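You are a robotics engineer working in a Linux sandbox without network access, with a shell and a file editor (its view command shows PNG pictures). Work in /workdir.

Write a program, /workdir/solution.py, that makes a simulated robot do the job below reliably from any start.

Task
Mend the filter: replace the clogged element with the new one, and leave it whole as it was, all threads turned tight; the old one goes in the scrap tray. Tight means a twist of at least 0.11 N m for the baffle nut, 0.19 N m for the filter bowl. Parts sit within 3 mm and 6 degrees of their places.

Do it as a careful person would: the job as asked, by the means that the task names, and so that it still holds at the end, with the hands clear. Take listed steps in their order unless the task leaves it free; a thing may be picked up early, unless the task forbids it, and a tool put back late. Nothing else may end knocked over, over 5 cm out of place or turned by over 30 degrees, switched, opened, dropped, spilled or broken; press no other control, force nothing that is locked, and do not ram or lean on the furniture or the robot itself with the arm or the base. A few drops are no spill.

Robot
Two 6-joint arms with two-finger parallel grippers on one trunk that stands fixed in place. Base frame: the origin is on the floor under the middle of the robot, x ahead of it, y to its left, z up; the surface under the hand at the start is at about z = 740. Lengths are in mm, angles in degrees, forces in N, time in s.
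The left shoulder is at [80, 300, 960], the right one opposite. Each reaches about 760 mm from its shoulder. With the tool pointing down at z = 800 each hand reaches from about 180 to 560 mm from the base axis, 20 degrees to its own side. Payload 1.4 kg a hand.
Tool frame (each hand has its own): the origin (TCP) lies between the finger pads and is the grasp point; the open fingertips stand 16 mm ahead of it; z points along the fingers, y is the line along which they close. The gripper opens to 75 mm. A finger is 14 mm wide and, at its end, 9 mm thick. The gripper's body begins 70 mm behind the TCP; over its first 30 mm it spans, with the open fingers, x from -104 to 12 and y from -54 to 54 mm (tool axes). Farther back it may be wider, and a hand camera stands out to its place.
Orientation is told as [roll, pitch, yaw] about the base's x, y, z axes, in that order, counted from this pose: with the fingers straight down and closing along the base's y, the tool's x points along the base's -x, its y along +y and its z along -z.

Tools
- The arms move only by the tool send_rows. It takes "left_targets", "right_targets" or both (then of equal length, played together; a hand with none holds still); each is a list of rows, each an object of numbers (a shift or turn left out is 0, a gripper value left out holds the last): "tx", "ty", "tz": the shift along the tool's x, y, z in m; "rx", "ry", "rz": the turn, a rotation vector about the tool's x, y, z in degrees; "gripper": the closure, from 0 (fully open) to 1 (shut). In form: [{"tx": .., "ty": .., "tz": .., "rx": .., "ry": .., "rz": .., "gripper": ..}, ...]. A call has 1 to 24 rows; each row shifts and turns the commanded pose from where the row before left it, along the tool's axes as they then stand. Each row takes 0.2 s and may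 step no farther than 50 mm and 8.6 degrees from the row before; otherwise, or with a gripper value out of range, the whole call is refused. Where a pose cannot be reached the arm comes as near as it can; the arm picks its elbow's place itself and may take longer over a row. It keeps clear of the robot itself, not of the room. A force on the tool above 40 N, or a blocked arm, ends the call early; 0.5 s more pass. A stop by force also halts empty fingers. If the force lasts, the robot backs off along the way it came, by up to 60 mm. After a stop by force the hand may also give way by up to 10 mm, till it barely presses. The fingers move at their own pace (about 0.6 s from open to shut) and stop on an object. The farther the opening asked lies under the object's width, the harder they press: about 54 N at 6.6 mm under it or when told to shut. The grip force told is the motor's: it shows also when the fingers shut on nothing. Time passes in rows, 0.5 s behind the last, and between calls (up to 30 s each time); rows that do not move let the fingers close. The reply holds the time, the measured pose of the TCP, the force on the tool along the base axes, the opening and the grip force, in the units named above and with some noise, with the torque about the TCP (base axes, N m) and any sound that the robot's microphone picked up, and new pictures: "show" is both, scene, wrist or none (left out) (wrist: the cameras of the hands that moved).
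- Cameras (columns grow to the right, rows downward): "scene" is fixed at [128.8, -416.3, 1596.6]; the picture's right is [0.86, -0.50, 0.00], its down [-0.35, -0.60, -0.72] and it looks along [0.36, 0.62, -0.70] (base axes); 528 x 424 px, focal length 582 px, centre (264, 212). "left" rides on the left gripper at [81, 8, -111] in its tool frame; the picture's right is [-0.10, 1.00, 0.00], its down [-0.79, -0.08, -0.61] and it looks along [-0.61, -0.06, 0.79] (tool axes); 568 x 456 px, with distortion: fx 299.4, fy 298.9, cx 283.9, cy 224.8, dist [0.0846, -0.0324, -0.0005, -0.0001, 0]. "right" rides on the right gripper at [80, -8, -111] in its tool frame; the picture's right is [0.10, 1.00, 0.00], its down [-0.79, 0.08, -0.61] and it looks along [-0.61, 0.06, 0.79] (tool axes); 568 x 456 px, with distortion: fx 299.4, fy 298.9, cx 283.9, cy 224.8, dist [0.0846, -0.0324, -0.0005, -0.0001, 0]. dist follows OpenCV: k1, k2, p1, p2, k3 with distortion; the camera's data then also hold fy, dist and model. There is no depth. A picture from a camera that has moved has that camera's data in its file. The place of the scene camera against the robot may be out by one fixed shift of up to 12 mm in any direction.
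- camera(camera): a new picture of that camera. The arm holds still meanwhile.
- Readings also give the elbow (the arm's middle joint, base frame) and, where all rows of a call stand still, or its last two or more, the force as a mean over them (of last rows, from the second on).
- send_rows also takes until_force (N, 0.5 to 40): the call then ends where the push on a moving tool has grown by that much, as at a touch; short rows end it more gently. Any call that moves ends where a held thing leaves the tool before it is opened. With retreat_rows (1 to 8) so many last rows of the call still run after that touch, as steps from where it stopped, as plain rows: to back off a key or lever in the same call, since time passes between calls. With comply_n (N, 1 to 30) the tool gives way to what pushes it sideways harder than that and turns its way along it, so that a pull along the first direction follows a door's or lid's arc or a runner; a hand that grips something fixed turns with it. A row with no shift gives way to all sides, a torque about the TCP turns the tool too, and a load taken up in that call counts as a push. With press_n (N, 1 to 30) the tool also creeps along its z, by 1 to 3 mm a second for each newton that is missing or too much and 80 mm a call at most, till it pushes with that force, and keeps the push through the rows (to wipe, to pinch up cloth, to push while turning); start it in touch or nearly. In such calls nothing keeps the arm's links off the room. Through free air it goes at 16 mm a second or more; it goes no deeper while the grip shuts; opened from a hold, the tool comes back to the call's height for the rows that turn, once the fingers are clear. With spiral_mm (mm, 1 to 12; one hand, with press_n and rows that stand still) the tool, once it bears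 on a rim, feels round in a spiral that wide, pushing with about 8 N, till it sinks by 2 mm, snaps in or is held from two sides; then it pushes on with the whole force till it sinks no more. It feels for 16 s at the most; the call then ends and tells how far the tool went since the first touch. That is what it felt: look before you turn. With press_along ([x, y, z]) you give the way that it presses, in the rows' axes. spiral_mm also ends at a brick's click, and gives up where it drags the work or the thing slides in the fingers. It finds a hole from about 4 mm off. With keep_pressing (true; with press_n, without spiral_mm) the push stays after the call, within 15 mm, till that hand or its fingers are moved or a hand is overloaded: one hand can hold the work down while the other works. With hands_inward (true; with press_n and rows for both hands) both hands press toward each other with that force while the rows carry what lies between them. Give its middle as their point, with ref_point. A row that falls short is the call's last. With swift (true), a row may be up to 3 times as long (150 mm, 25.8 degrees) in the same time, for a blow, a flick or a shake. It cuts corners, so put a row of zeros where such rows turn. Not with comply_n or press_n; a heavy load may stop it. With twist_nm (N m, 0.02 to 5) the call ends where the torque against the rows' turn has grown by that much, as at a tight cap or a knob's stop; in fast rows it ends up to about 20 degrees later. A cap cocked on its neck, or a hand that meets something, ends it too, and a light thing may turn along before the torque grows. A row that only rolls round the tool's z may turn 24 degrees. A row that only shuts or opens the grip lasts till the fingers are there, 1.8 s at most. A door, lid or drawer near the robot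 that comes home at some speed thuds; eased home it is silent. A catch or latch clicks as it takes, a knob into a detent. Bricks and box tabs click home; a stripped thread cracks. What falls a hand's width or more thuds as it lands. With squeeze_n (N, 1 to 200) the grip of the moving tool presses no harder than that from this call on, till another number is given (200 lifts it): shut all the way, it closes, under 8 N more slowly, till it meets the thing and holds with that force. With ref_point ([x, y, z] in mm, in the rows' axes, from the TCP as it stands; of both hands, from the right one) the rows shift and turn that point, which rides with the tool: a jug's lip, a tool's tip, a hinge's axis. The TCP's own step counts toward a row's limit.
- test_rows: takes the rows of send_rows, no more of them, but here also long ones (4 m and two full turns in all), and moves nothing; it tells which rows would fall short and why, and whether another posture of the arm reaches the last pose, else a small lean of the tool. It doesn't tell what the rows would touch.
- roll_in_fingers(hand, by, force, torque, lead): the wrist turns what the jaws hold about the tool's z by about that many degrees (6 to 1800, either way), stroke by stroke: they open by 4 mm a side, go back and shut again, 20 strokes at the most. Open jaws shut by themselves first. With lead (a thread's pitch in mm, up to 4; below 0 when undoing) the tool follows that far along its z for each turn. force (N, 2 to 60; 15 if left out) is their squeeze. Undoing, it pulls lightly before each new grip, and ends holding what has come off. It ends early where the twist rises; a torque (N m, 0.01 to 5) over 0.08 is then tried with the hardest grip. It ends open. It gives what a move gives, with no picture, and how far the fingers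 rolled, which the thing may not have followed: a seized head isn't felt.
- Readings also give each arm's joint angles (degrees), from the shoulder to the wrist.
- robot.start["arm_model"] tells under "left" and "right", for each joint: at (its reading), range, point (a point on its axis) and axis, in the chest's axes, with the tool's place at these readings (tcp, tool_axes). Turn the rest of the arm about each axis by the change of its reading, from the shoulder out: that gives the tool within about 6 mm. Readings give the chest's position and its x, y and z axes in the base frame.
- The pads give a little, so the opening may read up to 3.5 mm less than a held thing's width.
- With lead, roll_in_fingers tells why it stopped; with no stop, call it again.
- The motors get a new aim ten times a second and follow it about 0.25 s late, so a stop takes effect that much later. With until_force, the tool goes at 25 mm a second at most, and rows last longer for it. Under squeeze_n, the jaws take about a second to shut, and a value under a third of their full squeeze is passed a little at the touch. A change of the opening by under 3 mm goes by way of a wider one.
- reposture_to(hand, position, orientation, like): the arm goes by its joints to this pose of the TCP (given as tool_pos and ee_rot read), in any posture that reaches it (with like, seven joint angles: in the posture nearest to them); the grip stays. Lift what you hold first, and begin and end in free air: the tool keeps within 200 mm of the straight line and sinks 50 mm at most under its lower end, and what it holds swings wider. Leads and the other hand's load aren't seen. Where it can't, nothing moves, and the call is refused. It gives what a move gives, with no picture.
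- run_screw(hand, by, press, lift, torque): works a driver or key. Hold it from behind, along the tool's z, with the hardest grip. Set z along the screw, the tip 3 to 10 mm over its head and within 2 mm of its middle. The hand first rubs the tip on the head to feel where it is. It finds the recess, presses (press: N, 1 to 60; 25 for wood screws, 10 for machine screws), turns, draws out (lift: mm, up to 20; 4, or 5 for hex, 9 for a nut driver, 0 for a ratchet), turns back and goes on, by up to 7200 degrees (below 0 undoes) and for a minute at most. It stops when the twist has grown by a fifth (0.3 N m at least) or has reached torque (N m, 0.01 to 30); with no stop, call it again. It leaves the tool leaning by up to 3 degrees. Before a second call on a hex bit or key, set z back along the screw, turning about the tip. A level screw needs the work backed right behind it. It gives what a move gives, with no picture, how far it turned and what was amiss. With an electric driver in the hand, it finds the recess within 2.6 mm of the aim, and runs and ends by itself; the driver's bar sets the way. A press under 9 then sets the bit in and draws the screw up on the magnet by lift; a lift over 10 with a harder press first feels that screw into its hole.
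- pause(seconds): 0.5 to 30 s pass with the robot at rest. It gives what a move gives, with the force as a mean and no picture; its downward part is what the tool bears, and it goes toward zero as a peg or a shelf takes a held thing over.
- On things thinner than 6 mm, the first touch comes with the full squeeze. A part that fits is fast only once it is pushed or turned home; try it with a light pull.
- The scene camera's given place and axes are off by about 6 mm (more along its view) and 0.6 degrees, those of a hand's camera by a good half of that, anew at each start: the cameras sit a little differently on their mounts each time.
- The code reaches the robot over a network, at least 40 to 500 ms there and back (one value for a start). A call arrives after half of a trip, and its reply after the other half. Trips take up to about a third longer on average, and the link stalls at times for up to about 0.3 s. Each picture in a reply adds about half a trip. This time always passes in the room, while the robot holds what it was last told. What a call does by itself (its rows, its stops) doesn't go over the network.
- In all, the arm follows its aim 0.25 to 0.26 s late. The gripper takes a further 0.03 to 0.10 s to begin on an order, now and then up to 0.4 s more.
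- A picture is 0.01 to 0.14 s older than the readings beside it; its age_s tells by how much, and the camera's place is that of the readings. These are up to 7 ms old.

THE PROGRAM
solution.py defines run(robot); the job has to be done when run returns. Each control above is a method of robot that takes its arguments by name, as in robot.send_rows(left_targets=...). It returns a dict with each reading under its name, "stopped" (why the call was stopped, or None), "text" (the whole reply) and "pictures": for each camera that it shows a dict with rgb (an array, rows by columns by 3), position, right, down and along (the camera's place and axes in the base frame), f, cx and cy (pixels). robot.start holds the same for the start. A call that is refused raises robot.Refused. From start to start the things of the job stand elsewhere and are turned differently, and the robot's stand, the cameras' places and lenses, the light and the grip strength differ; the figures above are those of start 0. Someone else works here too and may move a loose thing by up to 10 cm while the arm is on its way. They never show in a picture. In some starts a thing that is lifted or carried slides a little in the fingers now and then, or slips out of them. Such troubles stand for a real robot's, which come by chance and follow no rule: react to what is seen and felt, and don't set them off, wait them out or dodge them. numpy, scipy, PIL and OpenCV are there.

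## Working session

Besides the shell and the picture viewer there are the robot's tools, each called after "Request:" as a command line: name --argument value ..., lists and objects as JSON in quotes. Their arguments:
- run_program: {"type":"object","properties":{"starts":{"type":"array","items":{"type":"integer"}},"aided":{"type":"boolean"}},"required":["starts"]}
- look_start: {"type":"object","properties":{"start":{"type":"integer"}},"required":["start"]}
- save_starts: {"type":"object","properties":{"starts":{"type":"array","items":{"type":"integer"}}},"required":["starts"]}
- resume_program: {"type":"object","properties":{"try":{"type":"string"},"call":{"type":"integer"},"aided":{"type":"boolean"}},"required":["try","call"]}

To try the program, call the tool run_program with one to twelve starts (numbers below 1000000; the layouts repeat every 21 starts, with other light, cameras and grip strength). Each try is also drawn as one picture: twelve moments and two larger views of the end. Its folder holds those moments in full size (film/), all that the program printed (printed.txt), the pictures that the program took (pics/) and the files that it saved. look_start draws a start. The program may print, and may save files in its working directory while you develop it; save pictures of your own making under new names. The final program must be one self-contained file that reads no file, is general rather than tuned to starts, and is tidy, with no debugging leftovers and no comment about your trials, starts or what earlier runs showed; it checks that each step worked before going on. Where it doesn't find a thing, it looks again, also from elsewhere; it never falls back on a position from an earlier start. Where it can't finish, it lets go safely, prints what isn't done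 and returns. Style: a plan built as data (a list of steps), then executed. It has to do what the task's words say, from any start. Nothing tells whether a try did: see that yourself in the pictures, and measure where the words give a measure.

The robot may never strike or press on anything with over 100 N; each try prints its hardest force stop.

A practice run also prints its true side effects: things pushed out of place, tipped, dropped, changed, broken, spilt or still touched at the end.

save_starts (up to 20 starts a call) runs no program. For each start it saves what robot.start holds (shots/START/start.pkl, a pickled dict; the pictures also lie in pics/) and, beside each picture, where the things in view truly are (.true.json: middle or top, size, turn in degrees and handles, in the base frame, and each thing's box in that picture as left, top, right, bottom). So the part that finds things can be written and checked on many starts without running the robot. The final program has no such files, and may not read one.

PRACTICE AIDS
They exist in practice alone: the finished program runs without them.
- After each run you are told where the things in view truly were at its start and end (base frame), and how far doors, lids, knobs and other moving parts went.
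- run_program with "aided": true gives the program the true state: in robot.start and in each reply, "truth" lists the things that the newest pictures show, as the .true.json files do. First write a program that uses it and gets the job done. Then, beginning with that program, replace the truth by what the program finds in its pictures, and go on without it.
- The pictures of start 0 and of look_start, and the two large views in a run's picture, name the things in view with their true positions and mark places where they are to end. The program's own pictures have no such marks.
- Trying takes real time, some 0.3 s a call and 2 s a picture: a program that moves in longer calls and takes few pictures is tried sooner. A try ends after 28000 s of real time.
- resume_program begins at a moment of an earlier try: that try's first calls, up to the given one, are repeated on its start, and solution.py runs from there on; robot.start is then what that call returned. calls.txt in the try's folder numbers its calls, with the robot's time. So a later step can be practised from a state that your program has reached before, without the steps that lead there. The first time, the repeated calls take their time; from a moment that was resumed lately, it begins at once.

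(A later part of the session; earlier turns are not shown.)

```bash
cd /workdir; cat parts/p2_arm.py
```

```text
# ------------------------------------------------------------------ the hand

CAMERA = np.array([81.0, 0.0, -118.0])
EASY_TILT = 12.0  # midway between the leans at which the body and the camera come down to the table
LOWEST_GRIP = 86.0  # a tool that is any lower over the filter has its fingertips in the socket


class Trouble(Exception):
    """A step did not work."""


def finger_outline(width):
    edges = []
    for s in (-1, 1):
        def at(x, thickness, z):
            return x, s * (width / 2 + thickness), z
        edges += [line(at(6.6, 3.23, 12.5), at(6.6, 7.35, -10.7), (0, s, 0), LIGHT, 10),
                  line(at(6.6, 8.27, -13.65), at(6.6, 19.97, -41.7), (0, s, 0), LIGHT, 12),
                  line(at(-13.4, 0.84, 10.5), at(-23.5, 0.84, -3), (0, -s, 0), LIGHT, 6),
                  line(at(-23.5, 0.84, -3), at(-37.3, 0.84, -25), (0, -s, 0), LIGHT, 8),
                  line(at(6.6, 0.5, 15), at(6.6, 2, 15), UP, LIGHT, 3)]
    return [(np.concatenate(edges), [])]


def hand_solids(width):
    """Fingers and body as convex solids in the tool's frame."""
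    tip = [(7, 0, 15), (7, 3, 15), (-8, 0, 16), (-8, 3, 16), (7, 8, -12), (7, 0, -12), (-29, 0, -12)]
    root = [(7, 0, -12), (7, 8, -12), (-29, 0, -12), (7, 25, -51), (7, 27, -60), (7, 0, -60), (-55, 0, -60),
            (-55, 27, -60)]
    fingers = [(np.array(part) + [0, width / 2, 0]) * [1, s, 1] for part in (tip, root) for s in (-1, 1)]
    return fingers + [block(56, 56, -100, -56) - [44, 0, 0]]


def hand_balls(width):
    """Balls (x, y, z, radius) round the fingers, the body, the wrist and the camera."""
    finger = (0, 2, 10, 7), (-6, 3, -4, 12), (-12, 6, -25, 18), (-22, 10, -48, 24), (-60, 4, -50, 22)
    fingers = [(x, s * (width / 2 + y), z, r) for x, y, z, r in finger for s in (-1, 1)]
    body = [(x, y, -80, 28) for x in (-80, -46, -14) for y in (-30, 30)] + [(-44, 0, -130, 50), (-44, 0, -175, 75)]
    return np.array(fingers + body + [(30, 0, -125, 30), (*CAMERA, 35)], float)


def row(pose, twist):
    shift, rotation = twist.reshape(2, 3) @ pose[:3, :3]
    return dict(zip(("tx", "ty", "tz", "rx", "ry", "rz"), np.r_[shift / 1000, rotation].tolist()))


class Arm:
    """One arm: its kinematics, the error of its readings, and moves that allow for its friction."""

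    STIFFNESS = np.radians([80.0, 80.0, 80.0, 10.0, 10.0, 10.0])  # N m per degree
    BAND = np.array([0.2, 1.25, 0.85, 0.65, 0.6, 0.5])
    FINE = np.array([0.04, 0.05, 0.06, 0.12, 0.12, 0.2])
    SCALE = np.array([1, 1, 1, 3.5, 3.5, 3.5])
    MARGIN, STRAIGHT = 7.0, 28.0
    TRIMMERS = [1, 3, 4]

    def __init__(self, robot, side):
        self.robot, self.side, self.outward = robot, side, 1 if side == "left" else -1
        start = robot.start
        model = start["arm_model"][side]
        real = self.real = norm(model["axis"], axis=1) > 0.5
        chest = frame(start["chest position"], np.array(start["chest axes"]).T)
        self.zero = np.array(model["at"])[real]
        self.limits = np.array(model["range"])[real] + [self.MARGIN, -self.MARGIN]
        self.pivots = apply(chest, np.array(model["point"])[real])
        self.axes = np.array(model["axis"])[real] @ chest[:3, :3].T
        self.axes /= norm(self.axes, axis=1, keepdims=True)
        self.rest = self.aim = self.told(start)
        self.q = self.aim_q = self.zero
        self.load, self.grip, self.grip_seen = None, np.eye(4), True
        self.error = np.zeros(18)
        self.doubt = np.diag(np.r_[np.full(6, 0.5), 8, 8, 6, 2.5, 2.5, 2.5, 1.5, 1.5, 1.5, 1.5, 1.5, 1.5] ** 2)
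        self.seen_q = self.zero
        self.mount = self.told_mount = inv(self.rest) @ Shot(start["pictures"][side]).pose
        self.mount_share = 0.7
        self.read(start)

    def told(self, reply):
        lean = Rotation.from_euler("xyz", reply[self.side + "_ee_rot"], degrees=True).as_matrix()
        return frame(reply[self.side + "_tool_pos"], lean @ DOWN_TOOL)

    def read(self, reply):
        self.reply = reply
        q = np.array(reply[self.side + "_joint angles"])[self.real]
        pose, jacobian = self.forward(q)
        self.q = q + self.step(jacobian, gap(pose, self.told(reply)), 16)
        self.width = reply[self.side + "_width"]

    def forward(self, q):
        """The tool's pose by the motors, and its twist per degree of each joint."""
        chain, axes, pivots = np.eye(4), [], []
        for axis, pivot, angle in zip(self.axes, self.pivots, q - self.zero):
            axes.append(chain[:3, :3] @ axis)
            pivots.append(apply(chain, pivot))
            rotation = turn(axis * angle)
            chain = chain @ frame(pivot - rotation @ pivot, rotation)
        pose = chain @ self.rest
        return pose, np.c_[np.radians(np.cross(axes, pose[:3, 3] - np.array(pivots))), axes].T

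    def error_basis(self, q):
        """The reading's error is made of joint offsets, a twist fixed in the room and one fixed in the tool."""
        pose, jacobian = self.forward(q)
        return pose, jacobian, np.c_[jacobian, np.eye(6), np.kron(np.eye(2), pose[:3, :3])]

    def true_forward(self, q):
        pose, jacobian, basis = self.error_basis(q)
        return shifted(pose, basis @ self.error), jacobian

    @property
    def pose(self):
        return self.true_forward(self.q)[0]

    def step(self, jacobian, miss, damping):
        jacobian = self.SCALE[:, None] * jacobian
        return np.linalg.solve(jacobian.T @ jacobian + damping * np.eye(6), jacobian.T @ (self.SCALE * miss))

    def joints(self, goal, q):
        """The joint angles near q that truly give the pose, or None."""
        for _ in range(30):
            pose, jacobian = self.true_forward(q)
            miss = gap(pose, goal)
            if norm(self.SCALE * miss) < 0.02:
                return q if q[2] > self.STRAIGHT else None
            step = self.step(jacobian, miss, 0.01)
            q = (q + step * min(1, 25 / np.abs(step).max())).clip(*self.limits.T)
        return None

    def reaches(self, poses):
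        q = self.zero
        for pose in poses:
            q = self.joints(pose, q)
            if q is None:
                return False
        return True

    def keeps_clear(self, poses):
        """Asks the robot whether the arm gets through the poses without meeting the robot itself."""
        aim, q, rows = self.aim, self.zero, []
        for pose in poses:
            q = self.joints(pose, q)
            if q is None:
                return False
            rows.append(row(aim, gap(aim, self.forward(q)[0])))
            aim = self.forward(q)[0]
        text = self.robot.test_rows(**{self.side + "_targets": rows})["text"]
        note_text(text)
        return "would meet" not in text

    def radial(self, point):
        return heading(point - self.pivots[0])

    @property
    def twist(self):
        """The torque about the upright that acts on the tool."""
        return self.reply[self.side + "_ft_torque"][2]

    def call(self, rows, wait=0, **options):
        rows = rows + [{"tx": 0.0} for _ in range(wait)]
        for first in range(0, len(rows), 24):
            self.read(self.robot.send_rows(**{self.side + "_targets": rows[first:first + 24]}, **options))
            note(self, self.reply)
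            if self.reply["stopped"]:
                raise Trouble(f"the {self.side} arm stopped: {self.reply['stopped']}")
            if "out of reach" in self.reply["text"]:
                raise Trouble(f"the {self.side} arm fell short")
            if self.load and self.width < self.load.width - 7:
                raise Trouble(f"the {self.load.name} slipped out of the fingers")

    def sync(self):
        """Makes the motors' aim known, by setting it to where the tool is."""
        self.aim, self.aim_q = self.told(self.reply), self.q
        self.read(self.robot.reposture_to(hand=self.side, position=self.reply[self.side + "_tool_pos"],
                                          orientation=self.reply[self.side + "_ee_rot"],
                                          like=self.reply[self.side + "_joint angles"]))
        note(self, self.reply)

    def rows_to(self, q):
        """Rows that take the motors' aim to these joint angles."""
        twist = gap(self.aim, self.forward(q)[0])
        count = int(max(norm(twist[:3]) / 48, norm(twist[3:]) / 8.5)) + 1
        rows = []
        for _ in range(count):
            rows.append(row(self.aim, twist / count))
            self.aim = shifted(self.aim, twist / count)
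        self.aim_q = q
        return rows

    def lean(self, q, force):
        """How far the aims must lie beyond q for the tool to push with this force."""
        return np.degrees(self.forward(q)[1][:3].T @ force) / 1000 / self.STIFFNESS

    def follow(self, poses, wait=2, push=0.0, jaws=None, squeeze=200):
        """Eases the joints and sets the jaws, then moves through the poses, pushing down with push newtons.

        Each joint's aim leads it by its friction.
        """
        path, skipped = [self.q], 0
        for pose in poses:
            q = self.joints(pose, path[-1])
            if q is None:
                skipped += 1
            else:
                path, skipped = path + list(np.linspace(path[-1], q, skipped + 2)[1:]), 0
        if skipped:
            raise Trouble(f"a pose is out of the {self.side} arm's reach")
        rows = [] if jaws is None else self.rows_to(self.q) + [{"gripper": 1 - jaws / 75}]
        sense, run = np.zeros(6), np.zeros(6)
        for before, q in zip(path, path[1:]):
            step = q - before
            run = np.where(run * step > 0, run + step, step)
            sense = np.where(np.abs(run) > self.FINE, np.sign(run), 0.5 * sense)
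            rows += self.rows_to(q + sense * self.BAND + self.lean(q, -push * UP))
        self.call(rows, wait, **({} if jaws is None else {"squeeze_n": squeeze}))

    def move(self, *goals, speed=25.0, **options):
        """Moves along straight lines from goal to goal; speed is the length of a row."""
        poses = [self.pose]
        for goal in goals:
            start, twist = poses[-1], gap(poses[-1], goal)
            count = int(max(norm(twist[:3]) / speed, norm(twist[3:]) / 7.3)) + 1
            poses += [shifted(start, twist * (i + 1) / count) for i in range(count)]
        self.follow(poses[1:], **options)

    def trim(self, point, goal, within=0.35, tries=5):
        """Brings a point of the tool to the goal by three joints, while friction holds the others."""
        breakaway = {sense: 0.85 * sense * self.BAND for sense in (-1, 1)}
        for _ in range(tries):
            pose, jacobian = self.true_forward(self.q)
            here = apply(pose, point)
            lead = self.aim_q - self.q
            if norm((goal - here) * [1, 1, 0.4]) < within or np.abs(lead).max() > 2.5:
                break
            for sense in (-1, 1):
                breakaway[sense] = np.where(sense * lead > 0.5 * self.BAND, lead, breakaway[sense])
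            motion = jacobian[:3] + np.cross(np.radians(jacobian[3:].T), here - pose[:3, 3]).T
            step = np.zeros(6)
            step[self.TRIMMERS] = np.linalg.solve(motion[:, self.TRIMMERS], goal - here)
            lead = np.where(step > 0, breakaway[1], breakaway[-1]) * (np.abs(step) > 0.5 * self.FINE)
            self.call(self.rows_to(self.q + step + lead), wait=1)

    def sink(self, depth):
        """Lowers the tool by the shoulder alone; what stops it early is pressed on softly."""
        step = depth / -self.forward(self.q)[1][2, 1]
        self.call(self.rows_to(self.q + np.eye(6)[1] * (self.BAND[1] + step / 2))
                  + self.rows_to(self.q + np.eye(6)[1] * (self.BAND[1] + step)), wait=2)

    def jaws(self, width, squeeze=200):
        self.follow([], wait=1, jaws=width, squeeze=squeeze)

    # ---- what the fingers hold

    def take_up(self, part, pose):
        """Notes the pose of the part in the fingers; of two like ends, the one easier to raise counts as its top."""
        grip = inv(self.pose) @ pose
        if part.reversible and abs(tilt_of(inv(grip)) - EASY_TILT) > 90:
            grip = grip @ frame(part.height * UP, turn([0, 180, 0]))
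        self.grip = grip @ frame(rotation=turn((heading(grip[1]) - 90) * UP))
        self.load, self.grip_seen = part, True

    def let_go(self, part):
        """Opens the fingers; where they have no room for that, they first raise the part a little."""
        self.load = None
        for _ in range(3):
            self.jaws(part.opening)
            if self.width > part.width + 8:
                return
            self.move(shifted(self.pose, 10 * UP), speed=4, jaws=0, squeeze=part.squeeze)
        self.load = part
        raise Trouble(f"the fingers can't let go of the {part.name}")

    @property
    def foot(self):
        return (self.pose @ self.grip)[:3, 3]

    @property
    def grips_well(self):
        """Whether the part lies in the fingers about as a good grasp leaves it."""
        tool, part = inv(self.grip), self.load
        return (self.grip_seen and 12 < tilt_of(tool) < 46 and norm(tool[:3, 3] - part.hold * UP) < 13
                and part.seat + tool[2, 3] > LOWEST_GRIP)

    def holding_at(self, foot, yaw, lean=0):
        """The tool's pose at which the held part stands on the spot, leaning up to so far to spare the wrist."""
        upright = tilt_of(inv(self.grip))
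        lean = np.clip(upright - EASY_TILT, -lean, lean)
        rotation = tool_at(foot, yaw, upright - lean)[:3, :3]
        on_edge = self.load.radius * abs(np.sin(np.radians(lean))) * UP
        return frame(foot + on_edge - rotation @ self.grip[:3, 3], rotation)

    def load_solids(self):
        return [apply(self.pose @ self.grip, self.load.solid)] if self.load else []

    def check_grip(self, shot, firm):
        """Finds how the part lies in the fingers: where it was, near there, or slid down and swung round."""
        def fits(poses, spread, reach):
            return [fit_near(shot, self.load.outline, pose, spread, reach) for pose in poses]

        held = self.pose @ self.grip
        slid = (self.pose @ frame(rotation=turn([0, swing, 0])) @ inv(self.pose) @ shifted(held, -slide * UP)
                for slide in np.arange(0, 0.45 * self.load.height, 10) for swing in range(-60, 61, 20))
        searches = [([held], [0.5, 0.3, 0.5, 0.3, 0.5, 0.01], 0)] * firm
        for search in searches + [([held], [4, 1, 4, 1, 4, 0.01], 20), (slid, [5, 1, 5, 1, 8, 0.01], 14)]:
            fit = max(fits(*search), key=lambda fit: fit.merit)
            self.grip_seen = fit.share > 0.6 and fit.count > 15
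            if self.grip_seen:
                self.grip = inv(self.pose) @ fit.pose
                return

    # ---- the hand's camera

    def look(self, firm=False):
        """Takes a picture and checks the grip in it; firm expects that the held part has not shifted."""
        shot = Shot(self.robot.camera(camera=self.side)["pictures"][self.side])
        shot.pose = self.pose @ self.mount
        shot.hidden = shot.cover([apply(inv(self.mount), s) for s in hand_solids(self.width)], 3)
        note_shot(self, shot)
        if self.load:
            self.check_grip(shot, firm)
        return shot

    def find_fingers(self, shot):
        """Sets the camera's place on the hand from where the fingers show, unless they have shown more clearly."""
        hidden, shot.hidden = shot.hidden, np.zeros_like(shot.hidden)
        mount = self.told_mount
        fit = Fit(shot, lambda eye: finger_outline(self.width), lambda x: inv(mount @ frame(x[:3], turn(x[3:]))),
                  np.diag([2.5, 2.5, 5, 0.3, 0.3, 0.3]) ** 2, reach=20)
        shot.hidden = hidden
        note_fit("fingers", fit)
        if fit.share > self.mount_share:
            self.mount, self.mount_share = inv(fit.view(fit.x)), fit.share
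            shot.pose = self.pose @ self.mount

    def locate(self, shot, outline, place, reach=14):
        """Corrects the arm's readings from a picture of a fixed thing that stands at place."""
        pose, _, basis = self.error_basis(self.q)
        guess = shifted(pose, basis @ self.error)
        drift = min(np.abs(self.q - self.seen_q).max() / 40, 1.0)
        doubt = self.doubt.copy()
        doubt[:12, :12] += np.diag([0.12] * 6 + [0.6, 0.6, 0.6, 0.12, 0.12, 0.12]) ** 2 * (1 + 4 * drift)
        covariance = basis @ doubt @ basis.T
        fit = Fit(shot, outline, lambda x: inv(shifted(guess, x) @ self.mount) @ place, covariance, reach)
        note_fit("locate", fit)
        if fit.share < (0.65 if fit.count >= 22 else 0.85) or fit.count < 10:
            return False
        gain = doubt @ basis.T @ inv(covariance)
        self.error = self.error + gain @ fit.x
        self.doubt = doubt - gain @ (covariance - inv(fit.prior + fit.information)) @ gain.T
        self.seen_q = self.q
        shot.pose = self.pose @ self.mount
        return True
```

```bash
cd /workdir; for s in 3 5 6; do echo "=== $s"; ls runs/053_start$s; cat runs/053_start$s/printed.txt | cut -c1-220 | tail -40; done
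```

```text
=== 3
calls.txt
cp_0_choose_worker.pkl
cp_0_find_filter.pkl
cp_0_get_ready.pkl
cp_0_map_bench.pkl
cp_99_fetch.pkl
cp_99_fetch_115.pkl
cp_99_fetch_144.pkl
cp_99_fetch_188.pkl
cp_99_fetch_199.pkl
cp_99_fetch_216.pkl
cp_99_fetch_232.pkl
cp_99_fetch_235.pkl
cp_99_fetch_254.pkl
cp_99_fetch_272.pkl
cp_99_fetch_314.pkl
cp_99_fetch_333.pkl
cp_99_fetch_350.pkl
cp_99_fetch_378.pkl
cp_99_fetch_406.pkl
cp_99_fetch_67.pkl
cp_99_fetch_83.pkl
cp_99_fetch_86.pkl
cp_99_take_off.pkl
debug.txt
film
film.png
log.pkl
pics
printed.txt
shots.bin
solution.py
The throw speed 8 lean 8 from [463.  77.] -> ([461.0, 76.0, 786.0], 0, 2)
The throw speed 8 lean 10 from [452.  86.] -> ([381.0, 41.0, 765.0], 94, 84)
Trouble at 'fetch': the bowl doesn't stand where it was put.
Trouble at 'fetch': the bowl doesn't stand where it was put.
The throw speed 30 lean 14 from [439.  79.] -> ([451.0, 46.0, 786.0], 0, 35)
Trouble at 'fetch': the bowl has been moved.
The throw speed 8 lean 17 from [439.  80.] -> ([449.0, 70.0, 786.0], 0, 14)
The throw speed 8 lean 20 from [439.  76.] -> ([444.0, 61.0, 786.0], 0, 16)
The throw speed 30 lean 21 from [439.  84.] -> ([437.0, 44.0, 786.0], 0, 40)
The throw speed 8 lean 10 from [440.  90.] -> ([463.0, 158.0, 765.0], 94, 71)
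The throw speed 30 lean 13 from [440.  89.] -> ([439.0, 79.0, 786.0], 0, 10)
The throw speed 8 lean 13 from [440.  97.] -> ([445.0, 102.0, 786.0], 0, 7)
The throw speed 30 lean 22 from [439.  85.] -> ([404.0, 36.0, 765.0], 94, 61)
Trouble at 'fetch': the bowl doesn't stand where it was put.
Trouble at 'fetch': the bowl doesn't stand where it was put.
Trouble at 'fetch': the bowl doesn't stand where it was put.
=== 5
calls.txt
cp_0_choose_worker.pkl
cp_0_find_filter.pkl
cp_0_get_ready.pkl
cp_0_map_bench.pkl
cp_99_fetch.pkl
cp_99_fetch_101.pkl
cp_99_fetch_118.pkl
cp_99_fetch_137.pkl
cp_99_fetch_163.pkl
cp_99_fetch_190.pkl
cp_99_fetch_208.pkl
cp_99_fetch_226.pkl
cp_99_fetch_251.pkl
cp_99_fetch_277.pkl
cp_99_fetch_318.pkl
cp_99_fetch_346.pkl
cp_99_fetch_388.pkl
cp_99_fetch_407.pkl
cp_99_fetch_437.pkl
cp_99_fetch_466.pkl
cp_99_fetch_67.pkl
cp_99_fetch_84.pkl
cp_99_take_off.pkl
debug.txt
film
film.png
log.pkl
pics
printed.txt
shots.bin
solution.py
The throw speed 8 lean 24 from [425. 138.] -> ([443.0, 121.0, 786.0], 0, 24)
The throw speed 30 lean 25 from [432. 128.] -> ([456.0, 103.0, 789.0], 9, 35)
The throw speed 8 lean 12 from [421. 143.] -> ([409.0, 136.0, 786.0], 0, 14)
The throw speed 30 lean 9 from [407. 142.] -> ([423.0, 117.0, 786.0], 0, 30)
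The throw speed 8 lean 17 from [418. 129.] -> ([418.0, 115.0, 786.0], 0, 14)
The throw failed the left arm stopped: stopped in row 10 (left hand): the held thing left the tool; the commanded pose is now the measured one
Trouble at 'fetch': the bowl doesn't stand where it was put.
The throw speed 8 lean 18 from [406. 133.] -> ([433.0, 115.0, 786.0], 0, 33)
The throw speed 30 lean 10 from [412. 127.] -> ([363.0, 165.0, 765.0], 94, 62)
Trouble at 'fetch': the left arm stopped: stopped in row 9 (left hand): the held thing left the tool; the commanded pose is now the measured one.
Trouble at 'fetch': the left arm stopped: stopped in row 14 (left hand): the held thing left the tool; the commanded pose is now the measured one.
The throw speed 8 lean 20 from [411. 128.] -> ([384.0, 179.0, 765.0], 94, 57)
Trouble at 'fetch': the left arm stopped: stopped in row 15 (left hand): the held thing left the tool; the commanded pose is now the measured one.
The throw speed 30 lean 21 from [397. 142.] -> ([419.0, 120.0, 786.0], 0, 31)
The throw speed 8 lean 24 from [412. 126.] -> ([330.0, 32.0, 765.0], 94, 125)
Trouble at 'fetch': the bowl doesn't stand where it was put.
Trouble at 'fetch': the bowl doesn't stand where it was put.
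Trouble at 'fetch': the bowl doesn't stand where it was put.
=== 6
calls.txt
cp_0_choose_worker.pkl
cp_0_find_filter.pkl
cp_0_get_ready.pkl
cp_0_map_bench.pkl
cp_99_fetch.pkl
cp_99_fetch_111.pkl
cp_99_fetch_140.pkl
cp_99_fetch_66.pkl
cp_99_fetch_83.pkl
cp_99_take_off.pkl
debug.txt
film
film.png
log.pkl
pics
printed.txt
shots.bin
solution.py
The throw speed 8 lean 17 from [455.  76.] -> ([437.0, 90.0, 786.0], 0, 23)
The throw speed 30 lean 20 from [445.  71.] -> ([466.0, 97.0, 765.0], 94, 33)
Trouble at 'fetch': the bowl doesn't stand where it was put.
Trouble at 'fetch': the bowl doesn't stand where it was put.
Trouble at 'fetch': the bowl doesn't stand where it was put.
```

```bash
cd /workdir; for s in 6; do echo "=== $s"; grep -n "The throw" runs/053_start$s/debug.txt; n=$(grep -n "The throw" runs/053_start$s/debug.txt | tail -1 | cut -d: -f1); tail -n +$n runs/053_start$s/debug.txt | grep -v "fit#.* near" | cut -c1-210; done
```

```text
=== 6
111:The throw speed 8 lean 17 from [455.  76.] -> ([437.0, 90.0, 786.0], 0, 23)
135:The throw speed 30 lean 20 from [445.  71.] -> ([466.0, 97.0, 765.0], 94, 33)
The throw speed 30 lean 20 from [445.  71.] -> ([466.0, 97.0, 765.0], 94, 33)
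===== fetch 99_fetch t = 220.5 wall 04:21:35 cpu 17 MB 164
CHECKPOINT 99_fetch_83 call 83
  84 t=223.8 l p=[377.49 140.7  988.55] lead=[ 0.15  0.42 -0.53  0.7   0.6   0.38] F=[-0.9, 0.7, -0.6] T=[-0.04, 0.01, 0.0] w=75.0 g=0.1  
  fit#19 locate x=[-0.51 -0.43  0.68 -0.41  0.06 -0.17] share=0.99 n=107 merit=0.95
    found bowl at [463.72  89.37 740.31] axis [0.21 0.98 0.  ]
    every row is in reach
    best_pose left merit 120.5 at [464.57  93.3  772.35] yaw 78 tilt -35
  87 t=239.0 l p=[463.88  93.41 887.12] lead=[-0.35  0.72  0.66 -0.28 -1.01  0.04] F=[1.0, -0.1, 1.3] T=[0.02, 0.0, 0.01] w=75.0 g=0.1  
  88 t=240.0 l p=[463.88  92.77 887.7 ] lead=[-0.05  0.08 -0.03  0.07  0.09  0.01] F=[-0.2, -1.3, -1.0] T=[0.0, 0.0, -0.03] w=75.0 g=0.0  
  90 t=242.9 l p=[465.53 100.14 850.05] lead=[-0.15  1.54  0.18 -0.16 -0.96 -0.21] F=[0.3, 0.6, -0.1] T=[0.03, 0.0, -0.01] w=75.0 g=0.0  
  92 t=247.1 l p=[465.6  100.49 777.63] lead=[-0.44  1.31 -0.86 -0.63 -1.28 -0.49] F=[-1.9, -0.7, 1.0] T=[-0.02, 0.02, 0.0] w=75.0 g=0.0  
  94 t=249.0 l p=[461.22 102.79 777.16] lead=[-0.01 -1.21  0.13  0.32  1.03 -0.09] F=[0.4, 0.2, -0.5] T=[-0.06, 0.01, 0.01] w=75.0 g=0.1  
  95 t=251.7 l p=[461.1  102.7  776.32] lead=[-0.04 -0.08 -0.01  0.09 -0.09 -0.01] F=[1.3, 0.1, -0.3] T=[0.01, 0.02, 0.01] w=45.7 g=26.5  
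  96 t=253.6 l p=[458.44 102.62 797.35] lead=[-0.05 -1.75 -1.04  0.65  0.07 -0.01] F=[0.2, -0.3, -1.4] T=[-0.05, -0.01, -0.03] w=45.7 g=26.7  
    every row is in reach
    best_pose left merit -25.0 at [444.73 110.18 796.07] yaw -26 tilt 48
  99 t=270.1 l p=[414.98 123.77 896.97] lead=[-0.27  4.76  1.75 -7.87 -0.97 -0.88] F=[0.0, -1.0, -0.6] T=[0.0, 0.02, 0.0] w=45.7 g=26.2  
  100 t=271.5 l p=[420.31 120.6  877.04] lead=[-0.28  0.96 -0.18 -1.28 -0.68 -0.28] F=[-0.6, -0.4, -0.2] T=[0.01, 0.03, 0.05] w=45.7 g=26.7  
  102 t=273.9 l p=[427.16 117.49 847.42] lead=[-0.43  0.96 -1.56 -1.49 -0.77 -0.27] F=[-1.1, 0.2, 0.2] T=[0.05, 0.03, 0.03] w=45.7 g=26.4  
  104 t=276.5 l p=[439.4  110.51 801.29] lead=[-0.59  1.35 -0.93 -1.69 -0.85 -0.71] F=[-2.5, 1.5, 4.2] T=[0.05, 0.09, 0.02] w=45.7 g=26.1  
  105 t=278.3 l p=[447.27 106.95 800.46] lead=[-0.48  2.56 -0.63 -1.27 -0.67 -0.61] F=[-5.5, 2.4, 8.7] T=[0.16, 0.23, 0.02] w=45.8 g=25.7  
  106 t=279.9 l p=[447.5  106.14 801.97] lead=[-0.11  0.22  0.06 -0.14 -0.07 -0.  ] F=[-0.2, -0.4, 0.1] T=[0.0, -0.02, 0.0] w=74.4 g=0.0  
  107 t=282.8 l p=[392.94 133.27 883.35] lead=[-0.01 -1.26  0.97  0.9  -0.    0.01] F=[2.6, -0.8, -0.6] T=[-0.01, -0.02, -0.01] w=74.4 g=0.0  
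Trouble at 'fetch': the bowl doesn't stand where it was put.
  110 t=286.3 l p=[392.76 133.55 882.42] lead=[-0.03 -0.13 -0.01  0.11 -0.01  0.03] F=[-0.4, -0.6, 0.0] T=[0.01, -0.01, 0.02] w=74.4 g=0.1  
  111 t=287.7 l p=[392.57 133.51 882.32] lead=[-0.05  0.01 -0.04  0.03 -0.06 -0.01] F=[-0.7, -0.7, 0.2] T=[0.02, 0.0, -0.03] w=74.4 g=0.0  
===== fetch 99_fetch t = 287.7 wall 04:23:35 cpu 38 MB 165
CHECKPOINT 99_fetch_111 call 111
  112 t=290.8 l p=[353.4  154.27 987.06] lead=[-0.31  0.8  -1.25  0.74 -0.49 -0.46] F=[-1.3, 0.1, -1.0] T=[0.02, -0.04, 0.02] w=74.4 g=0.0  
  fit#27 locate x=[-0.45  0.18 -0.49  0.02 -0.   -0.22] share=1.00 n=109 merit=0.97
    found bowl at [498.48  95.22 741.29] axis [ 0.9  -0.44  0.  ]
    every row is in reach
    best_pose left merit 235.1 at [497.93  95.49 774.57] yaw -26 tilt 5
  115 t=305.1 l p=[484.65  99.24 896.63] lead=[-0.39 -0.53 -0.01 -0.77 -0.33 -0.4 ] F=[-1.0, 0.7, 0.1] T=[0.05, 0.0, 0.01] w=74.4 g=0.1  
  116 t=306.1 l p=[485.07  98.73 896.58] lead=[-0.07 -0.04  0.07  0.09 -0.1  -0.03] F=[0.4, 0.0, -1.4] T=[-0.01, 0.01, -0.03] w=74.4 g=0.0  
  118 t=309.1 l p=[495.65  98.62 846.39] lead=[-0.44  1.17  0.65 -0.52 -0.64 -0.14] F=[0.2, 0.1, -0.3] T=[0.04, 0.0, 0.05] w=74.4 g=0.0  
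  120 t=313.3 l p=[501.81  97.47 772.73] lead=[-0.34  1.14  1.08 -0.84 -0.09 -0.09] F=[-0.2, -0.3, 0.5] T=[0.02, 0.0, 0.03] w=74.4 g=0.1  
  122 t=315.2 l p=[501.02  98.1  772.19] lead=[-0.04  1.67 -0.19  0.62  0.96 -0.02] F=[-3.0, 1.1, 2.4] T=[-0.1, -0.02, 0.01] w=74.4 g=0.0  
  123 t=316.4 l p=[501.32  97.59 771.71] lead=[-0.06  1.9   0.29 -1.04  1.45  0.02] F=[-4.7, 1.5, 3.9] T=[-0.2, -0.01, 0.03] w=74.4 g=0.1  
  124 t=317.7 l p=[501.36  97.57 771.64] lead=[-0.    2.01  0.5  -0.36  2.11 -0.  ] F=[-2.9, 0.7, 3.5] T=[-0.21, -0.04, -0.05] w=74.5 g=0.4  
  125 t=320.3 l p=[504.21  94.95 778.15] lead=[-0.    0.25  1.07 -0.68  0.41 -0.  ] F=[-2.8, 0.3, 0.4] T=[-0.01, 0.01, 0.04] w=45.7 g=27.7  
  126 t=322.1 l p=[504.78  94.33 800.47] lead=[-0.04 -2.35  0.62 -0.18  0.   -0.02] F=[0.0, -0.6, -0.7] T=[-0.02, -0.02, 0.03] w=45.7 g=27.0  
    every row is in reach
    best_pose left merit -17.0 at [457.64 104.05 797.96] yaw -26 tilt 56
  129 t=345.4 l p=[434.1  112.53 877.42] lead=[-0.35  0.5   0.34 -1.67  0.07 -0.12] F=[-0.2, 0.7, 0.1] T=[0.0, 0.03, -0.04] w=45.7 g=27.1  
  131 t=347.8 l p=[439.66 111.01 846.41] lead=[-0.43  0.34  0.46 -1.6   0.03 -0.65] F=[-0.1, -0.5, 0.0] T=[-0.01, 0.06, 0.01] w=45.7 g=27.5  
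  133 t=350.2 l p=[451.46 104.58 801.6 ] lead=[-0.49  1.18 -0.76 -2.06  0.02 -0.34] F=[-2.8, 1.9, 4.4] T=[0.09, 0.16, -0.04] w=45.8 g=25.1  
  134 t=352.1 l p=[457.13 102.65 797.78] lead=[-0.32  2.03 -0.77 -1.4   0.19 -0.76] F=[-4.0, 1.6, 5.8] T=[0.11, 0.32, 0.05] w=45.6 g=25.1  
  135 t=353.8 l p=[456.91 101.21 798.49] lead=[-0.16  0.1   0.08 -0.12  0.03 -0.09] F=[1.0, 1.5, -0.2] T=[-0.03, 0.01, 0.02] w=74.8 g=0.0  
  136 t=356.6 l p=[401.44 127.63 882.4 ] lead=[ 0.06 -0.63  1.16  0.06  0.44  0.03] F=[2.6, -1.3, -1.0] T=[-0.03, -0.02, -0.02] w=74.8 g=0.1  
Trouble at 'fetch': the bowl doesn't stand where it was put.
  139 t=360.1 l p=[401.26 128.18 881.61] lead=[ 0.14 -0.1  -0.04  0.17  0.16  0.03] F=[-0.4, 0.0, -0.1] T=[-0.03, -0.02, 0.0] w=74.8 g=0.0  
  140 t=361.6 l p=[401.65 128.71 881.43] lead=[ 0.1  -0.06  0.02  0.02  0.01  0.05] F=[-0.5, -0.2, -0.4] T=[0.03, -0.02, -0.01] w=74.8 g=0.0  
===== fetch 99_fetch t = 361.6 wall 04:26:14 cpu 68 MB 166
CHECKPOINT 99_fetch_140 call 140
  141 t=364.7 l p=[352.9  154.21 986.28] lead=[-0.41  1.08 -1.76  1.17 -0.59 -0.49] F=[-1.6, 0.5, -1.1] T=[0.0, 0.0, 0.03] w=74.8 g=0.1  
  fit#35 locate x=[-0.26  0.46  0.28 -0.03 -0.15 -0.01] share=1.00 n=109 merit=0.97
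    found bowl at [487.42  88.36 741.62] axis [ 0.9  -0.44  0.  ]
    every row is in reach
    best_pose left merit 225.0 at [486.87  88.63 774.89] yaw -26 tilt 5
  144 t=378.5 l p=[478.61  93.2  902.26] lead=[-0.17 -0.77  1.7  -1.32 -0.39  0.05] F=[2.1, -0.9, 1.0] T=[0.02, 0.03, 0.02] w=74.8 g=0.1  
  145 t=379.6 l p=[478.17  93.03 901.27] lead=[-0.08  0.1  -0.4   0.28 -0.1   0.01] F=[-0.2, 0.4, 0.0] T=[0.02, 0.01, -0.01] w=74.8 g=0.0  
  147 t=382.5 l p=[481.2   94.15 852.84] lead=[-0.32  1.48  0.59 -0.49 -0.61 -0.12] F=[-0.8, -0.5, 0.0] T=[0.02, 0.02, 0.02] w=74.8 g=0.0  
  149 t=386.7 l p=[485.32  92.67 778.27] lead=[-0.33  1.61  0.21 -0.17 -0.12 -0.15] F=[-0.1, 0.4, 1.1] T=[0.0, 0.0, 0.03] w=74.8 g=0.1  
  151 t=388.6 l p=[482.91  94.12 770.33] lead=[-0.08  1.27 -0.2  -0.4   0.76  0.01] F=[-0.9, 0.9, 1.8] T=[-0.04, 0.04, -0.02] w=74.8 g=0.1  
  152 t=389.9 l p=[485.22  93.32 771.93] lead=[-0.1  -1.39  0.21 -0.28  0.81 -0.1 ] F=[1.4, 0.6, -0.4] T=[-0.05, 0.02, 0.0] w=74.8 g=0.0  
  153 t=391.1 l p=[484.55  94.54 772.3 ] lead=[-0.03 -1.52 -0.1   0.69  0.84  0.03] F=[1.4, -0.5, -0.8] T=[-0.01, -0.01, 0.0] w=74.8 g=0.1  
  154 t=393.9 l p=[482.82  94.39 771.59] lead=[-0.09 -0.06 -0.08 -0.19  0.04 -0.04] F=[-0.7, 0.4, 0.0] T=[-0.03, 0.05, 0.0] w=45.7 g=27.1  
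  155 t=395.8 l p=[479.9   96.41 787.71] lead=[ 0.09 -2.5  -0.67  0.46  0.11  0.1 ] F=[-0.1, -1.4, -2.2] T=[-0.02, -0.02, -0.01] w=45.7 g=26.9  
    every row is in reach
    best_pose left merit -70.0 at [425.44  72.48 777.62] yaw -116 tilt 12
  158 t=432.2 l p=[426.13  81.57 862.18] lead=[ 0.44  0.76  0.15 -0.36 -0.66 -0.04] F=[0.2, 0.1, 0.5] T=[0.03, -0.02, -0.01] w=45.7 g=27.0  
  160 t=438.6 l p=[426.07  77.32 834.2 ] lead=[ 0.29  0.83  0.74 -0.69 -0.81 -0.52] F=[0.3, 0.3, -0.1] T=[-0.01, -0.03, 0.04] w=45.7 g=27.9  
  162 t=441.3 l p=[427.93  78.46 784.6 ] lead=[-0.17  0.86  0.96 -0.86 -0.81 -0.67] F=[0.5, -0.5, 0.3] T=[0.01, 0.02, 0.03] w=45.7 g=26.9  
  163 t=443.2 l p=[425.95  78.02 774.13] lead=[ 0.11  1.08  0.98 -1.39 -0.76 -0.16] F=[0.1, -0.5, 3.2] T=[0.14, -0.01, 0.01] w=45.7 g=27.1  
  164 t=444.8 l p=[426.52  77.86 775.08] lead=[-0.02  0.11  0.05 -0.02 -0.1  -0.03] F=[-0.6, 0.3, -0.4] T=[-0.04, 0.0, -0.04] w=74.8 g=0.0  
  165 t=447.3 l p=[431.42  93.23 853.98] lead=[-0.33 -1.34 -0.95  0.27 -0.09 -0.39] F=[-0.4, 0.6, -0.7] T=[0.02, -0.01, -0.03] w=74.8 g=0.1  
Trouble at 'fetch': the bowl doesn't stand where it was put.
```

```bash
cd /workdir; ls dev; cat parts/p1_vision.py | sed -n 1,120p
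```

```text
ang.py
ba.py
bias.py
bowl.py
bundle.py
common.py
cov.py
cov2.py
cov3.py
cp.py
crop.py
deep.py
drop.py
e1.py
e10.py
e11.py
e12.py
e13.py
e14.py
e15.py
e2.py
e3.py
e4.py
e5.py
e6.py
e7.py
e8.py
e9.py
ed.py
eng.py
falls.py
fil.py
final.py
final_036.py
final_040.py
final_045.py
final_049.py
final_051.py
fing.py
fr.py
fr2.py
ft.py
kb.py
kb2.py
kb3.py
kin.py
lay.py
lean.py
lg.sh
lib.py
lib_old.py
ly.py
ly2.py
ly3.py
ly4.py
ly5.py
ly6.py
lying.pkl
m.py
m0.png
m1.png
maps.py
maps2.py
maps3.py
mg.py
mg2.py
mg3.py
mk.sh
mkdrop.sh
mont.py
near.py
nf.py
nf2.py
o1.py
o2.py
o3.py
o4.py
o5.py
o6.py
o7.py
o8.py
o9.py
parts_028
parts_029
parts_031
parts_036
parts_037
parts_040
parts_045
parts_047
parts_049
parts_051
parts_old
pp.py
reg.py
res.sh
setup.py
sh.py
slides.py
steep.py
steps.py
summ.py
sv.py
t.py
t2.py
throw.py
tl.py
tone.py
tone2.py
tq.py
tr.py
tri.py
whole.py
xlib.py
y.png
z.png
z1.png
"""Mends an air filter: takes bowl, baffle nut and clogged element off, and puts it together with the new element.

Things are found by fitting their outlines in the hand cameras' pictures. The filter, which stands fixed,
also serves as the landmark by which the arms' readings are corrected. Lengths are in mm, angles in degrees.
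"""
from contextlib import suppress
from dataclasses import dataclass, replace
from functools import cached_property
from itertools import product
from typing import Callable

import cv2
import numpy as np
from numpy.linalg import inv, norm
from scipy.spatial.transform import Rotation

TABLE = 740.0
REACH = 740.0  # no hand gets farther ahead
UP = np.array([0.0, 0.0, 1.0])
DOWN_TOOL = np.diag([-1.0, 1.0, -1.0])
LIGHT, RED, BLUE = np.eye(3)
WARM = RED - 0.5 * BLUE
ANY = np.zeros(3)


# ------------------------------------------------------------------ poses

def turn(vector):
    """Rotation matrix of a rotation vector in degrees."""
    return cv2.Rodrigues(np.radians(np.asarray(vector, float)))[0]


def turn_of(rotation):
    return np.degrees(Rotation.from_matrix(rotation).as_rotvec())


def frame(position=(0, 0, 0), rotation=np.eye(3)):
    pose = np.eye(4)
    pose[:3, :3], pose[:3, 3] = rotation, position
    return pose


def apply(pose, points):
    return np.asarray(points, float) @ pose[:3, :3].T + pose[:3, 3]


def shifted(pose, twist):
    """The pose moved by twist[:3] and turned on the spot by twist[3:], in the outer axes."""
    twist = np.r_[twist, np.zeros(6 - len(twist))]
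    return frame(pose[:3, 3] + twist[:3], turn(twist[3:]) @ pose[:3, :3])


def gap(start, goal):
    """The twist that takes one pose to another."""
    return np.r_[goal[:3, 3] - start[:3, 3], turn_of(goal[:3, :3] @ start[:3, :3].T)]


def heading(vector):
    return np.degrees(np.arctan2(vector[1], vector[0]))


def level(angle):
    return np.array([np.cos(np.radians(angle)), np.sin(np.radians(angle)), 0.0])


def wrapped(angle):
    return (angle + 180) % 360 - 180


def apart(one, other):
    """Level distance between points."""
    return norm((one - other)[..., :2], axis=-1)


def is_upright(pose):
    return pose[2, 2] > 0.7


def tool_at(point, yaw, tilt):
    """Tool pose whose fingers lean from straight down by tilt toward the heading yaw."""
    return frame(point, turn([0, 0, yaw]) @ turn([0, -tilt, 0]) @ DOWN_TOOL)


def yaw_of(tool):
    return heading(-tool[:3, 0])


def tilt_of(tool):
    return np.degrees(np.arctan2(-tool[2, 0], -tool[2, 2]))


# ------------------------------------------------------------------ edges and pictures
# An edge sample has four rows: point, tangent, outward direction, and the mix of the
# channels LIGHT, RED and BLUE that rises outward (ANY: a change of any kind will do).

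def rise(change, mix):
    """How much a change of the channels looks like the edge that the mix describes."""
    return np.where(mix.any(-1), (change * mix).sum(-1), norm(change * [1, 2, 1.5], axis=-1) - 1.5)


def line(start, end, outward, mix, count):
    start, end = np.array(start, float), np.array(end, float)
    edges = np.zeros((count, 4, 3))
    edges[:, 0] = start + np.outer((np.arange(count) + 0.5) / count, end - start)
    edges[:, 1], edges[:, 2], edges[:, 3] = (end - start) / norm(end - start), outward, mix
    return edges


def arc(radius, z, middle, half, outward, mix, count):
    """Part of a circle round the z axis; outward is given as (radial, axial)."""
    radial = np.array([level(middle + half * (2 * (i + 0.5) / count - 1)) for i in range(count)])
    edges = np.zeros((count, 4, 3))
    edges[:, 0], edges[:, 1] = radius * radial + z * UP, np.cross(UP, radial)
    edges[:, 2], edges[:, 3] = outward[0] * radial + outward[1] * UP, mix
    return edges


def flanks(eye, radius, low, high, mix, count):
    """The two straight outlines of a cylinder round the z axis."""
    half = np.degrees(np.arccos(min(radius / max(norm(eye[:2]), 1e-6), 0.99)))
```

```bash
cd /workdir; cat dev/common.py dev/sh.py dev/final.py dev/ed.py dev/res.sh dev/whole.py; cat dev/falls.py; cat dev/drop.py
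```

```text
def swing(point, y0, y1, tilt=30, rise=0, step=7.2):
    n = int(abs(y1 - y0) / step) + 1
    return [tool_at(point + UP * rise * (i + 1) / n, y0 + (y1 - y0) * (i + 1) / n, tilt) for i in range(n)]


def goto(a, point, yaw=None, tilt=30, **kw):
    g = tool_at(point, heading(point - a.pivots[0]) if yaw is None else yaw, tilt)
    a.move(g, **kw)
    return g


def unscrew(a, place, z, pitch, squeeze, width, outline, name, most=14, half=65):
    C = place[:3, 3]; yaw = heading(C - a.pivots[0]); last = yaw; h = 0
    for k in range(most):
        print("stroke", k)
        P = C + (z + h) * UP
        a.follow(swing(P, last, yaw - half), wait=2, jaws=width if k else None)
        if k in (0, 1, 4):
            a.locate(a.look(), outline, place); show_truth(a.robot, name)
            a.settle(tool_at(P, yaw - half, 30), 1.5, 2)
        rise = pitch * 2 * half / 360
        a.follow(swing(P, yaw - half, yaw + half, rise=rise), wait=1, jaws=0, squeeze=squeeze, free=False)
        h += rise; last = yaw + half
        if k in (0, 2):
            a.locate(a.look(), outline, place); show_truth(a.robot, name)
        p0 = a.pose
        a.follow([shifted(p0, [0, 0, 4]), shifted(p0, [0, 0, 8])], wait=2, free=False)
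        print("    rise", a.pose[2, 3] - p0[2, 3])
        if a.pose[2, 3] - p0[2, 3] > 4:
            return h
        a.call(a.rows_to(a.q))


def held(a, shot, outline, grip, reach=10):
    fit = Fit(shot, outline, lambda x: inv(a.mount) @ shifted(grip, x), np.diag([3, 1, 3, .7, 2, .7]) ** 2, reach)
    note_fit("held", fit)
    return shifted(grip, fit.x)


def attitude(pose):
    return f"{pose[:3, 3]} axis {np.degrees(pose[:2, 2])}"


def hold_at(grip, point, yaw):
    """tool pose that puts the part upright at point"""
    up = grip[:3, 2]
    rough = tool_at(point, yaw, np.degrees(np.arctan2(-up[0], -up[2])))
    return frame(point - rough[:3, :3] @ grip[:3, 3], rough[:3, :3])


def orbit(pose, centre, by, rise=0, step=7.2):
    n = int(abs(by) / step) + 1
    return [frame(centre + rise * (i + 1) / n * UP, turn([0, 0, by * (i + 1) / n])) @ frame(-centre) @ pose for i in range(n)]


def tz(a, n=1):
    v = []
    for _ in range(n):
        a.read(a.robot.pause(seconds=0.5)); v.append(a.reply[a.side + "_ft_torque"])
    print("    T", np.array(v).T.tolist(), a.reply[a.side + "_grasp_force"], [x for x in a.reply["text"].split("\n") if not x.startswith(("left", "right", "time", "chest"))])


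def lift_test(a):
    p0 = a.pose
    a.follow([shifted(p0, [0, 0, 4]), shifted(p0, [0, 0, 8])], wait=2, free=False)
    rise = a.pose[2, 3] - p0[2, 3]
    print("    rise", rise)
    if rise < 4:
        a.call(a.rows_to(a.q))
    return rise > 4
# sh.py run ncols scale x0 y0 x1 y1 dots idx...
import sys;sys.path.insert(0,'/workdir/dev')
from lib import *
d=load(sys.argv[1]);n=int(sys.argv[2]);k=float(sys.argv[3]);box=list(map(int,sys.argv[4:8]));ims=[]
for i in map(int,sys.argv[9:]):
    r=d['shots'][i];ims.append(draw(r['shot']['rgb'],[e for f in r['fits'] for e in dots(f[2])] if sys.argv[8]=='1' else [],k,box,f"{i} t={r['time']}"))
sheet(ims,n)
"""Builds the clean solution.py from parts/ (practice hooks taken out)."""
import glob, re, ast, builtins
text = "".join(open(f).read() for f in sorted(glob.glob("/workdir/parts/p[1-6]*.py")))
lines = [l for l in text.split("\n") if not re.match(r"\s*(note(_\w+)?\(.*\)|self\.debug = .*)$", l)]
text = "\n".join(lines)
assert "note" not in text.replace("Notes", "") and "debug" not in text and "truth" not in text
tree = ast.parse(text)
open("/workdir/solution.py", "w").write(text)
names = {n.id for n in ast.walk(tree) if isinstance(n, ast.Name) and isinstance(n.ctx, ast.Load)}
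attrs = {n.attr for n in ast.walk(tree) if isinstance(n, ast.Attribute) and isinstance(n.ctx, ast.Load)}
defs = {n.name for n in ast.walk(tree) if isinstance(n, (ast.FunctionDef, ast.ClassDef))}
stores = {n.id for n in ast.walk(tree) if isinstance(n, ast.Name) and isinstance(n.ctx, ast.Store)}
stores |= {n.attr for n in ast.walk(tree) if isinstance(n, ast.Attribute) and isinstance(n.ctx, ast.Store)}
imports = {a.asname or a.name for n in ast.walk(tree) if isinstance(n, (ast.Import, ast.ImportFrom)) for a in n.names}
args = {n.arg for n in ast.walk(tree) if isinstance(n, ast.arg)} | {n.name for n in ast.walk(tree) if isinstance(n, ast.ExceptHandler)}
print("unused:", sorted((defs | stores | imports) - names - attrs - {"run", "__init__", "_"}))
print("undefined:", sorted(names - defs - stores - imports - args - set(dir(builtins))))
print("long lines:", [i + 1 for i, l in enumerate(lines) if len(l) > 120], "total", len(lines))
P1,P2,P3,P4,P5,P6=['/workdir/parts/'+n for n in ('p1_vision.py','p2_arm.py','p3_models.py','p4_bench.py','p5_job.py','p6_plan.py')]
def sub(path, old, new, count=1):
    s=open(path).read(); assert s.count(old)==count, (path, s.count(old), old); open(path,'w').write(s.replace(old,new))
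# res.sh rundir checkpoint : make a program that resumes at a checkpoint
cd /workdir; cat > dev/e12.py <<EE


def run(robot):
    robot = Spy(robot)
    try:
        job = resume("$1/cp_$2.pkl", robot)
        first, name = "$2".split("_", 1)
        first = int(first)
        step = PLAN[first]
        k = next(i for i, a in enumerate(step.actions) if name.startswith(a.__name__))
        try:
            for action in step.actions[k:]:
                note_action(job, step, action)
                action(job, *step.parts)
        except Trouble as t:
            print("Trouble", t)
            job.recover(); job.trace()
            first -= 1
        for step in PLAN[first + 1:${3:-99}]:
            if not carry_out(job, step):
                print("FAILED", step.name)
                break
    finally:
        dump()
EE
sh dev/mk.sh $4 dev/e12.py; grep "CHECKPOINT $2 " runs/$1/debug.txt


real_run = run


def run(robot):
    try:
        real_run(Spy(robot))
    finally:
        dump()
exec(open('/workdir/dev/lib.py').read())
N={'bowl':'filter bowl','nut':'baffle nut'}
for p in sorted(glob.glob('/workdir/runs/0*/log.pkl')):
    run=p.split('/')[-2]
    if run<'026': continue
    try: d=pickle.load(open(p,'rb'))
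    except Exception: continue
    L=d['log']
    for k,e in enumerate(L):
        s=e['reply']['stopped']
        if not s or 'left the tool' not in s: continue
        t=e['reply']['time']; prev=[x for x in L[:k] if x['side']==e['side']][-1]
        w=prev['reply'][e['side']+'_width']; name='filter bowl' if w>38 else 'baffle nut' if w>28 else 'element'
        hold={'filter bowl':49,'baffle nut':19.5,'element':27}[name]
        after=[r for r in d['shots'] if r['time']>t and r['truth']][:4]
        pos=e['pose'][:3,3]; best=None
        for r in after:
            T=[x for x in r['truth'] if name in x['name'] and 'centre' in x]
            if T: best=min(T,key=lambda x:apart(np.array(x['centre']),pos)); break
        _print(run,name,s[11:17],'foot from',round(prev['pose'][2,3]-740-hold),'to',round(pos[2]-740-hold),'at',pos[:2].round(),'carried',round(apart(pos,prev['pose'][:3,3])),
               '->',None if best is None else (best['centre'],best['tilt'],round(apart(np.array(best['centre']),pos))))


RNG = np.random.default_rng()
DROPPED = set()
NEAR_TRAY = []


def dropper(key, kind):
    def drop(job, part):
        if key in DROPPED:
            return
        DROPPED.add(key)
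        arm = job.holder(part)
        if arm is None: return print("The holder is missing")
        spots = job.bench.free_spots(part, arm.pivots[0])[:10]
        if NEAR_TRAY:
            b = job.bench
            spots = b.cells[b.in_tray(b.cells, 75) & ~b.in_tray(b.cells, 45) & b.bare & (apart(b.cells, job.axis) > 130) & (b.cells[..., 1] < 290) & (b.cells[..., 0] < b.tray[0, 3] - 30)]
        for _ in range(60):
            spot = spots[RNG.integers(len(spots))]
            tilt, z = {0: (RNG.choice([10, 50]), 140), 1: (-22, 45 + part.hold), 2: (72, 125)}[kind]
            pose = tool_at(spot + z * UP, arm.radial(spot) + RNG.uniform(-70, 70), tilt)
            if arm.reaches([hover(pose, 60), pose]) and job.bench.clearance(job.bench.heights(part), [hover(pose, 60), pose], 60) > 10 and arm.keeps_clear([hover(pose, 60), pose]):
                job.travel(arm, pose)
                arm.load = None
                arm.jaws(75)
                arm.jaws(0)
                arm.load = part
                print(f"The drop {key} at {spot} tilt {tilt}")
                raise Trouble("dropped on purpose")
    return drop


def report(job, part):
    arm = job.holder(part)
    print(f"The {part.name} is back in the hand: {None if arm is None else (inv(arm.grip)[:3, 3], round(tilt_of(inv(arm.grip))))}")


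def drops(part, kinds):
    return [Step(f"drop {part.name} {i}", (Job.fetch, dropper((part.name, i), k), report), (part,)) for i, k in enumerate(kinds)]


def crowd(job, part):
    """Stands the bowl close beside the element."""
    if ("crowd", job.step_key) in DROPPED: return
    DROPPED.add(("crowd", job.step_key))
    arm, b = job.holder(BOWL), job.bench
    spots = [b.spots[ELEMENT] * [1, 1, 0] + TABLE * UP + RNG.uniform(52, 75) * level(a) for a in RNG.uniform(0, 360, 30)]
    spots = [s for s in spots if apart(s, job.axis) > 110 and s[0] > 300 and not b.in_tray(s, 40)]
    print("The crowding:", job.set_down(arm, spots, "table"), b.spots.get(BOWL), b.spots[ELEMENT])


def to_chest(job, part):
    if ("chest", job.step_key) in DROPPED: return
    DROPPED.add(("chest", job.step_key))
    job.empty_hands()
    pose = job.find(part)
    job.standing_grasps = lambda part, spot: [o for o in Job.standing_grasps(job, part, spot) if tilt_of(o[2]) < -20]
    try:
        job.pick_up(part, pose)
    finally:
        del job.standing_grasps
    arm = job.holder(part)
    spots = [np.array([x, RNG.uniform(-130, -85), TABLE]) for x in np.arange(RNG.uniform(195, 235), 260, 5)]
    print("The chest spot:", job.set_down(arm, spots, "table"), job.bench.spots.get(part))


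def to_far(job, part):
    if ("far", job.step_key) in DROPPED: return
    DROPPED.add(("far", job.step_key))
    job.empty_hands()
    pose = job.find(part)
    job.standing_grasps = lambda part, spot: [o for o in Job.standing_grasps(job, part, spot) if tilt_of(o[2]) > 45]
    try:
        job.pick_up(part, pose)
    finally:
        del job.standing_grasps
    arm = job.holder(part)
    spots = [np.array([x, RNG.uniform(-30, 20), TABLE]) for x in np.arange(655, 600, -5)]
    print("The far spot:", job.set_down(arm, spots, "table"), job.bench.spots.get(part))


def key(k):
    def set_key(job, part): job.step_key = k
    return set_key


def aside(part):
    return [Step("aside", (Job.set_aside,), (part,))]


def off(part):
    return [Step("off " + part.name, (Job.take_off,), (part,))]


def run(robot):
    import zlib
    el = [t for t in robot.start["truth"] if t["name"] == "element" and "centre" in t]
    mode = min(MODES, key=lambda m: norm(np.array(m[:2]) - el[0]["centre"][:2]))[2] if el else "c"
    plans = dict(e=drops(ELEMENT, (1, 2, 0, 1)) + aside(ELEMENT),
                 b=off(BOWL) + drops(BOWL, (1, 2, 0, 2)) + aside(BOWL),
                 n=off(BOWL) + aside(BOWL) + off(NUT) + drops(NUT, (0, 1)) + aside(NUT) + off(CLOGGED) + drops(CLOGGED, (1, 0)) + PLAN[3:4])
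    plans["c"] = off(BOWL) + sum([[Step("get bowl", (Job.fetch,), (BOWL,)), Step("crowd", (key(k), crowd), (BOWL,)), Step("get element", (Job.fetch, report, Job.set_aside), (ELEMENT,))] for k in range(3)], [])
    plans["h"] = sum([[Step("chest", (key(k), to_chest), (ELEMENT,)), Step("get element", (Job.fetch, report, Job.set_aside), (ELEMENT,))] for k in range(3)], [])
    plans["f"] = sum([[Step("far", (key(k), to_far), (ELEMENT,)), Step("get element", (Job.fetch, report, Job.set_aside), (ELEMENT,))] for k in range(2)], [])
    plans["t"] = off(BOWL) + drops(BOWL, (1, 1, 1)) + aside(BOWL)
    plans["u"] = drops(ELEMENT, (1, 1, 1, 1)) + aside(ELEMENT)
    if mode in "tu": NEAR_TRAY.append(1)
    PLAN[:] = PLAN[:1] + plans[mode]
    print("The mode is", mode)
    try:
        real_run(Spy(robot))
    finally:
        dump()


MODES = [(517, 20, "f"), (461, 63, "t"), (556, -30, "t"), (283, -1, "u"), (571, 8, "f"), (533, -249, "t"), (401, -158, "t"), (448, -176, "t"),
         (356, 65, "b"), (369, -175, "e"), (509, -205, "n"), (319, -92, "b")]
```

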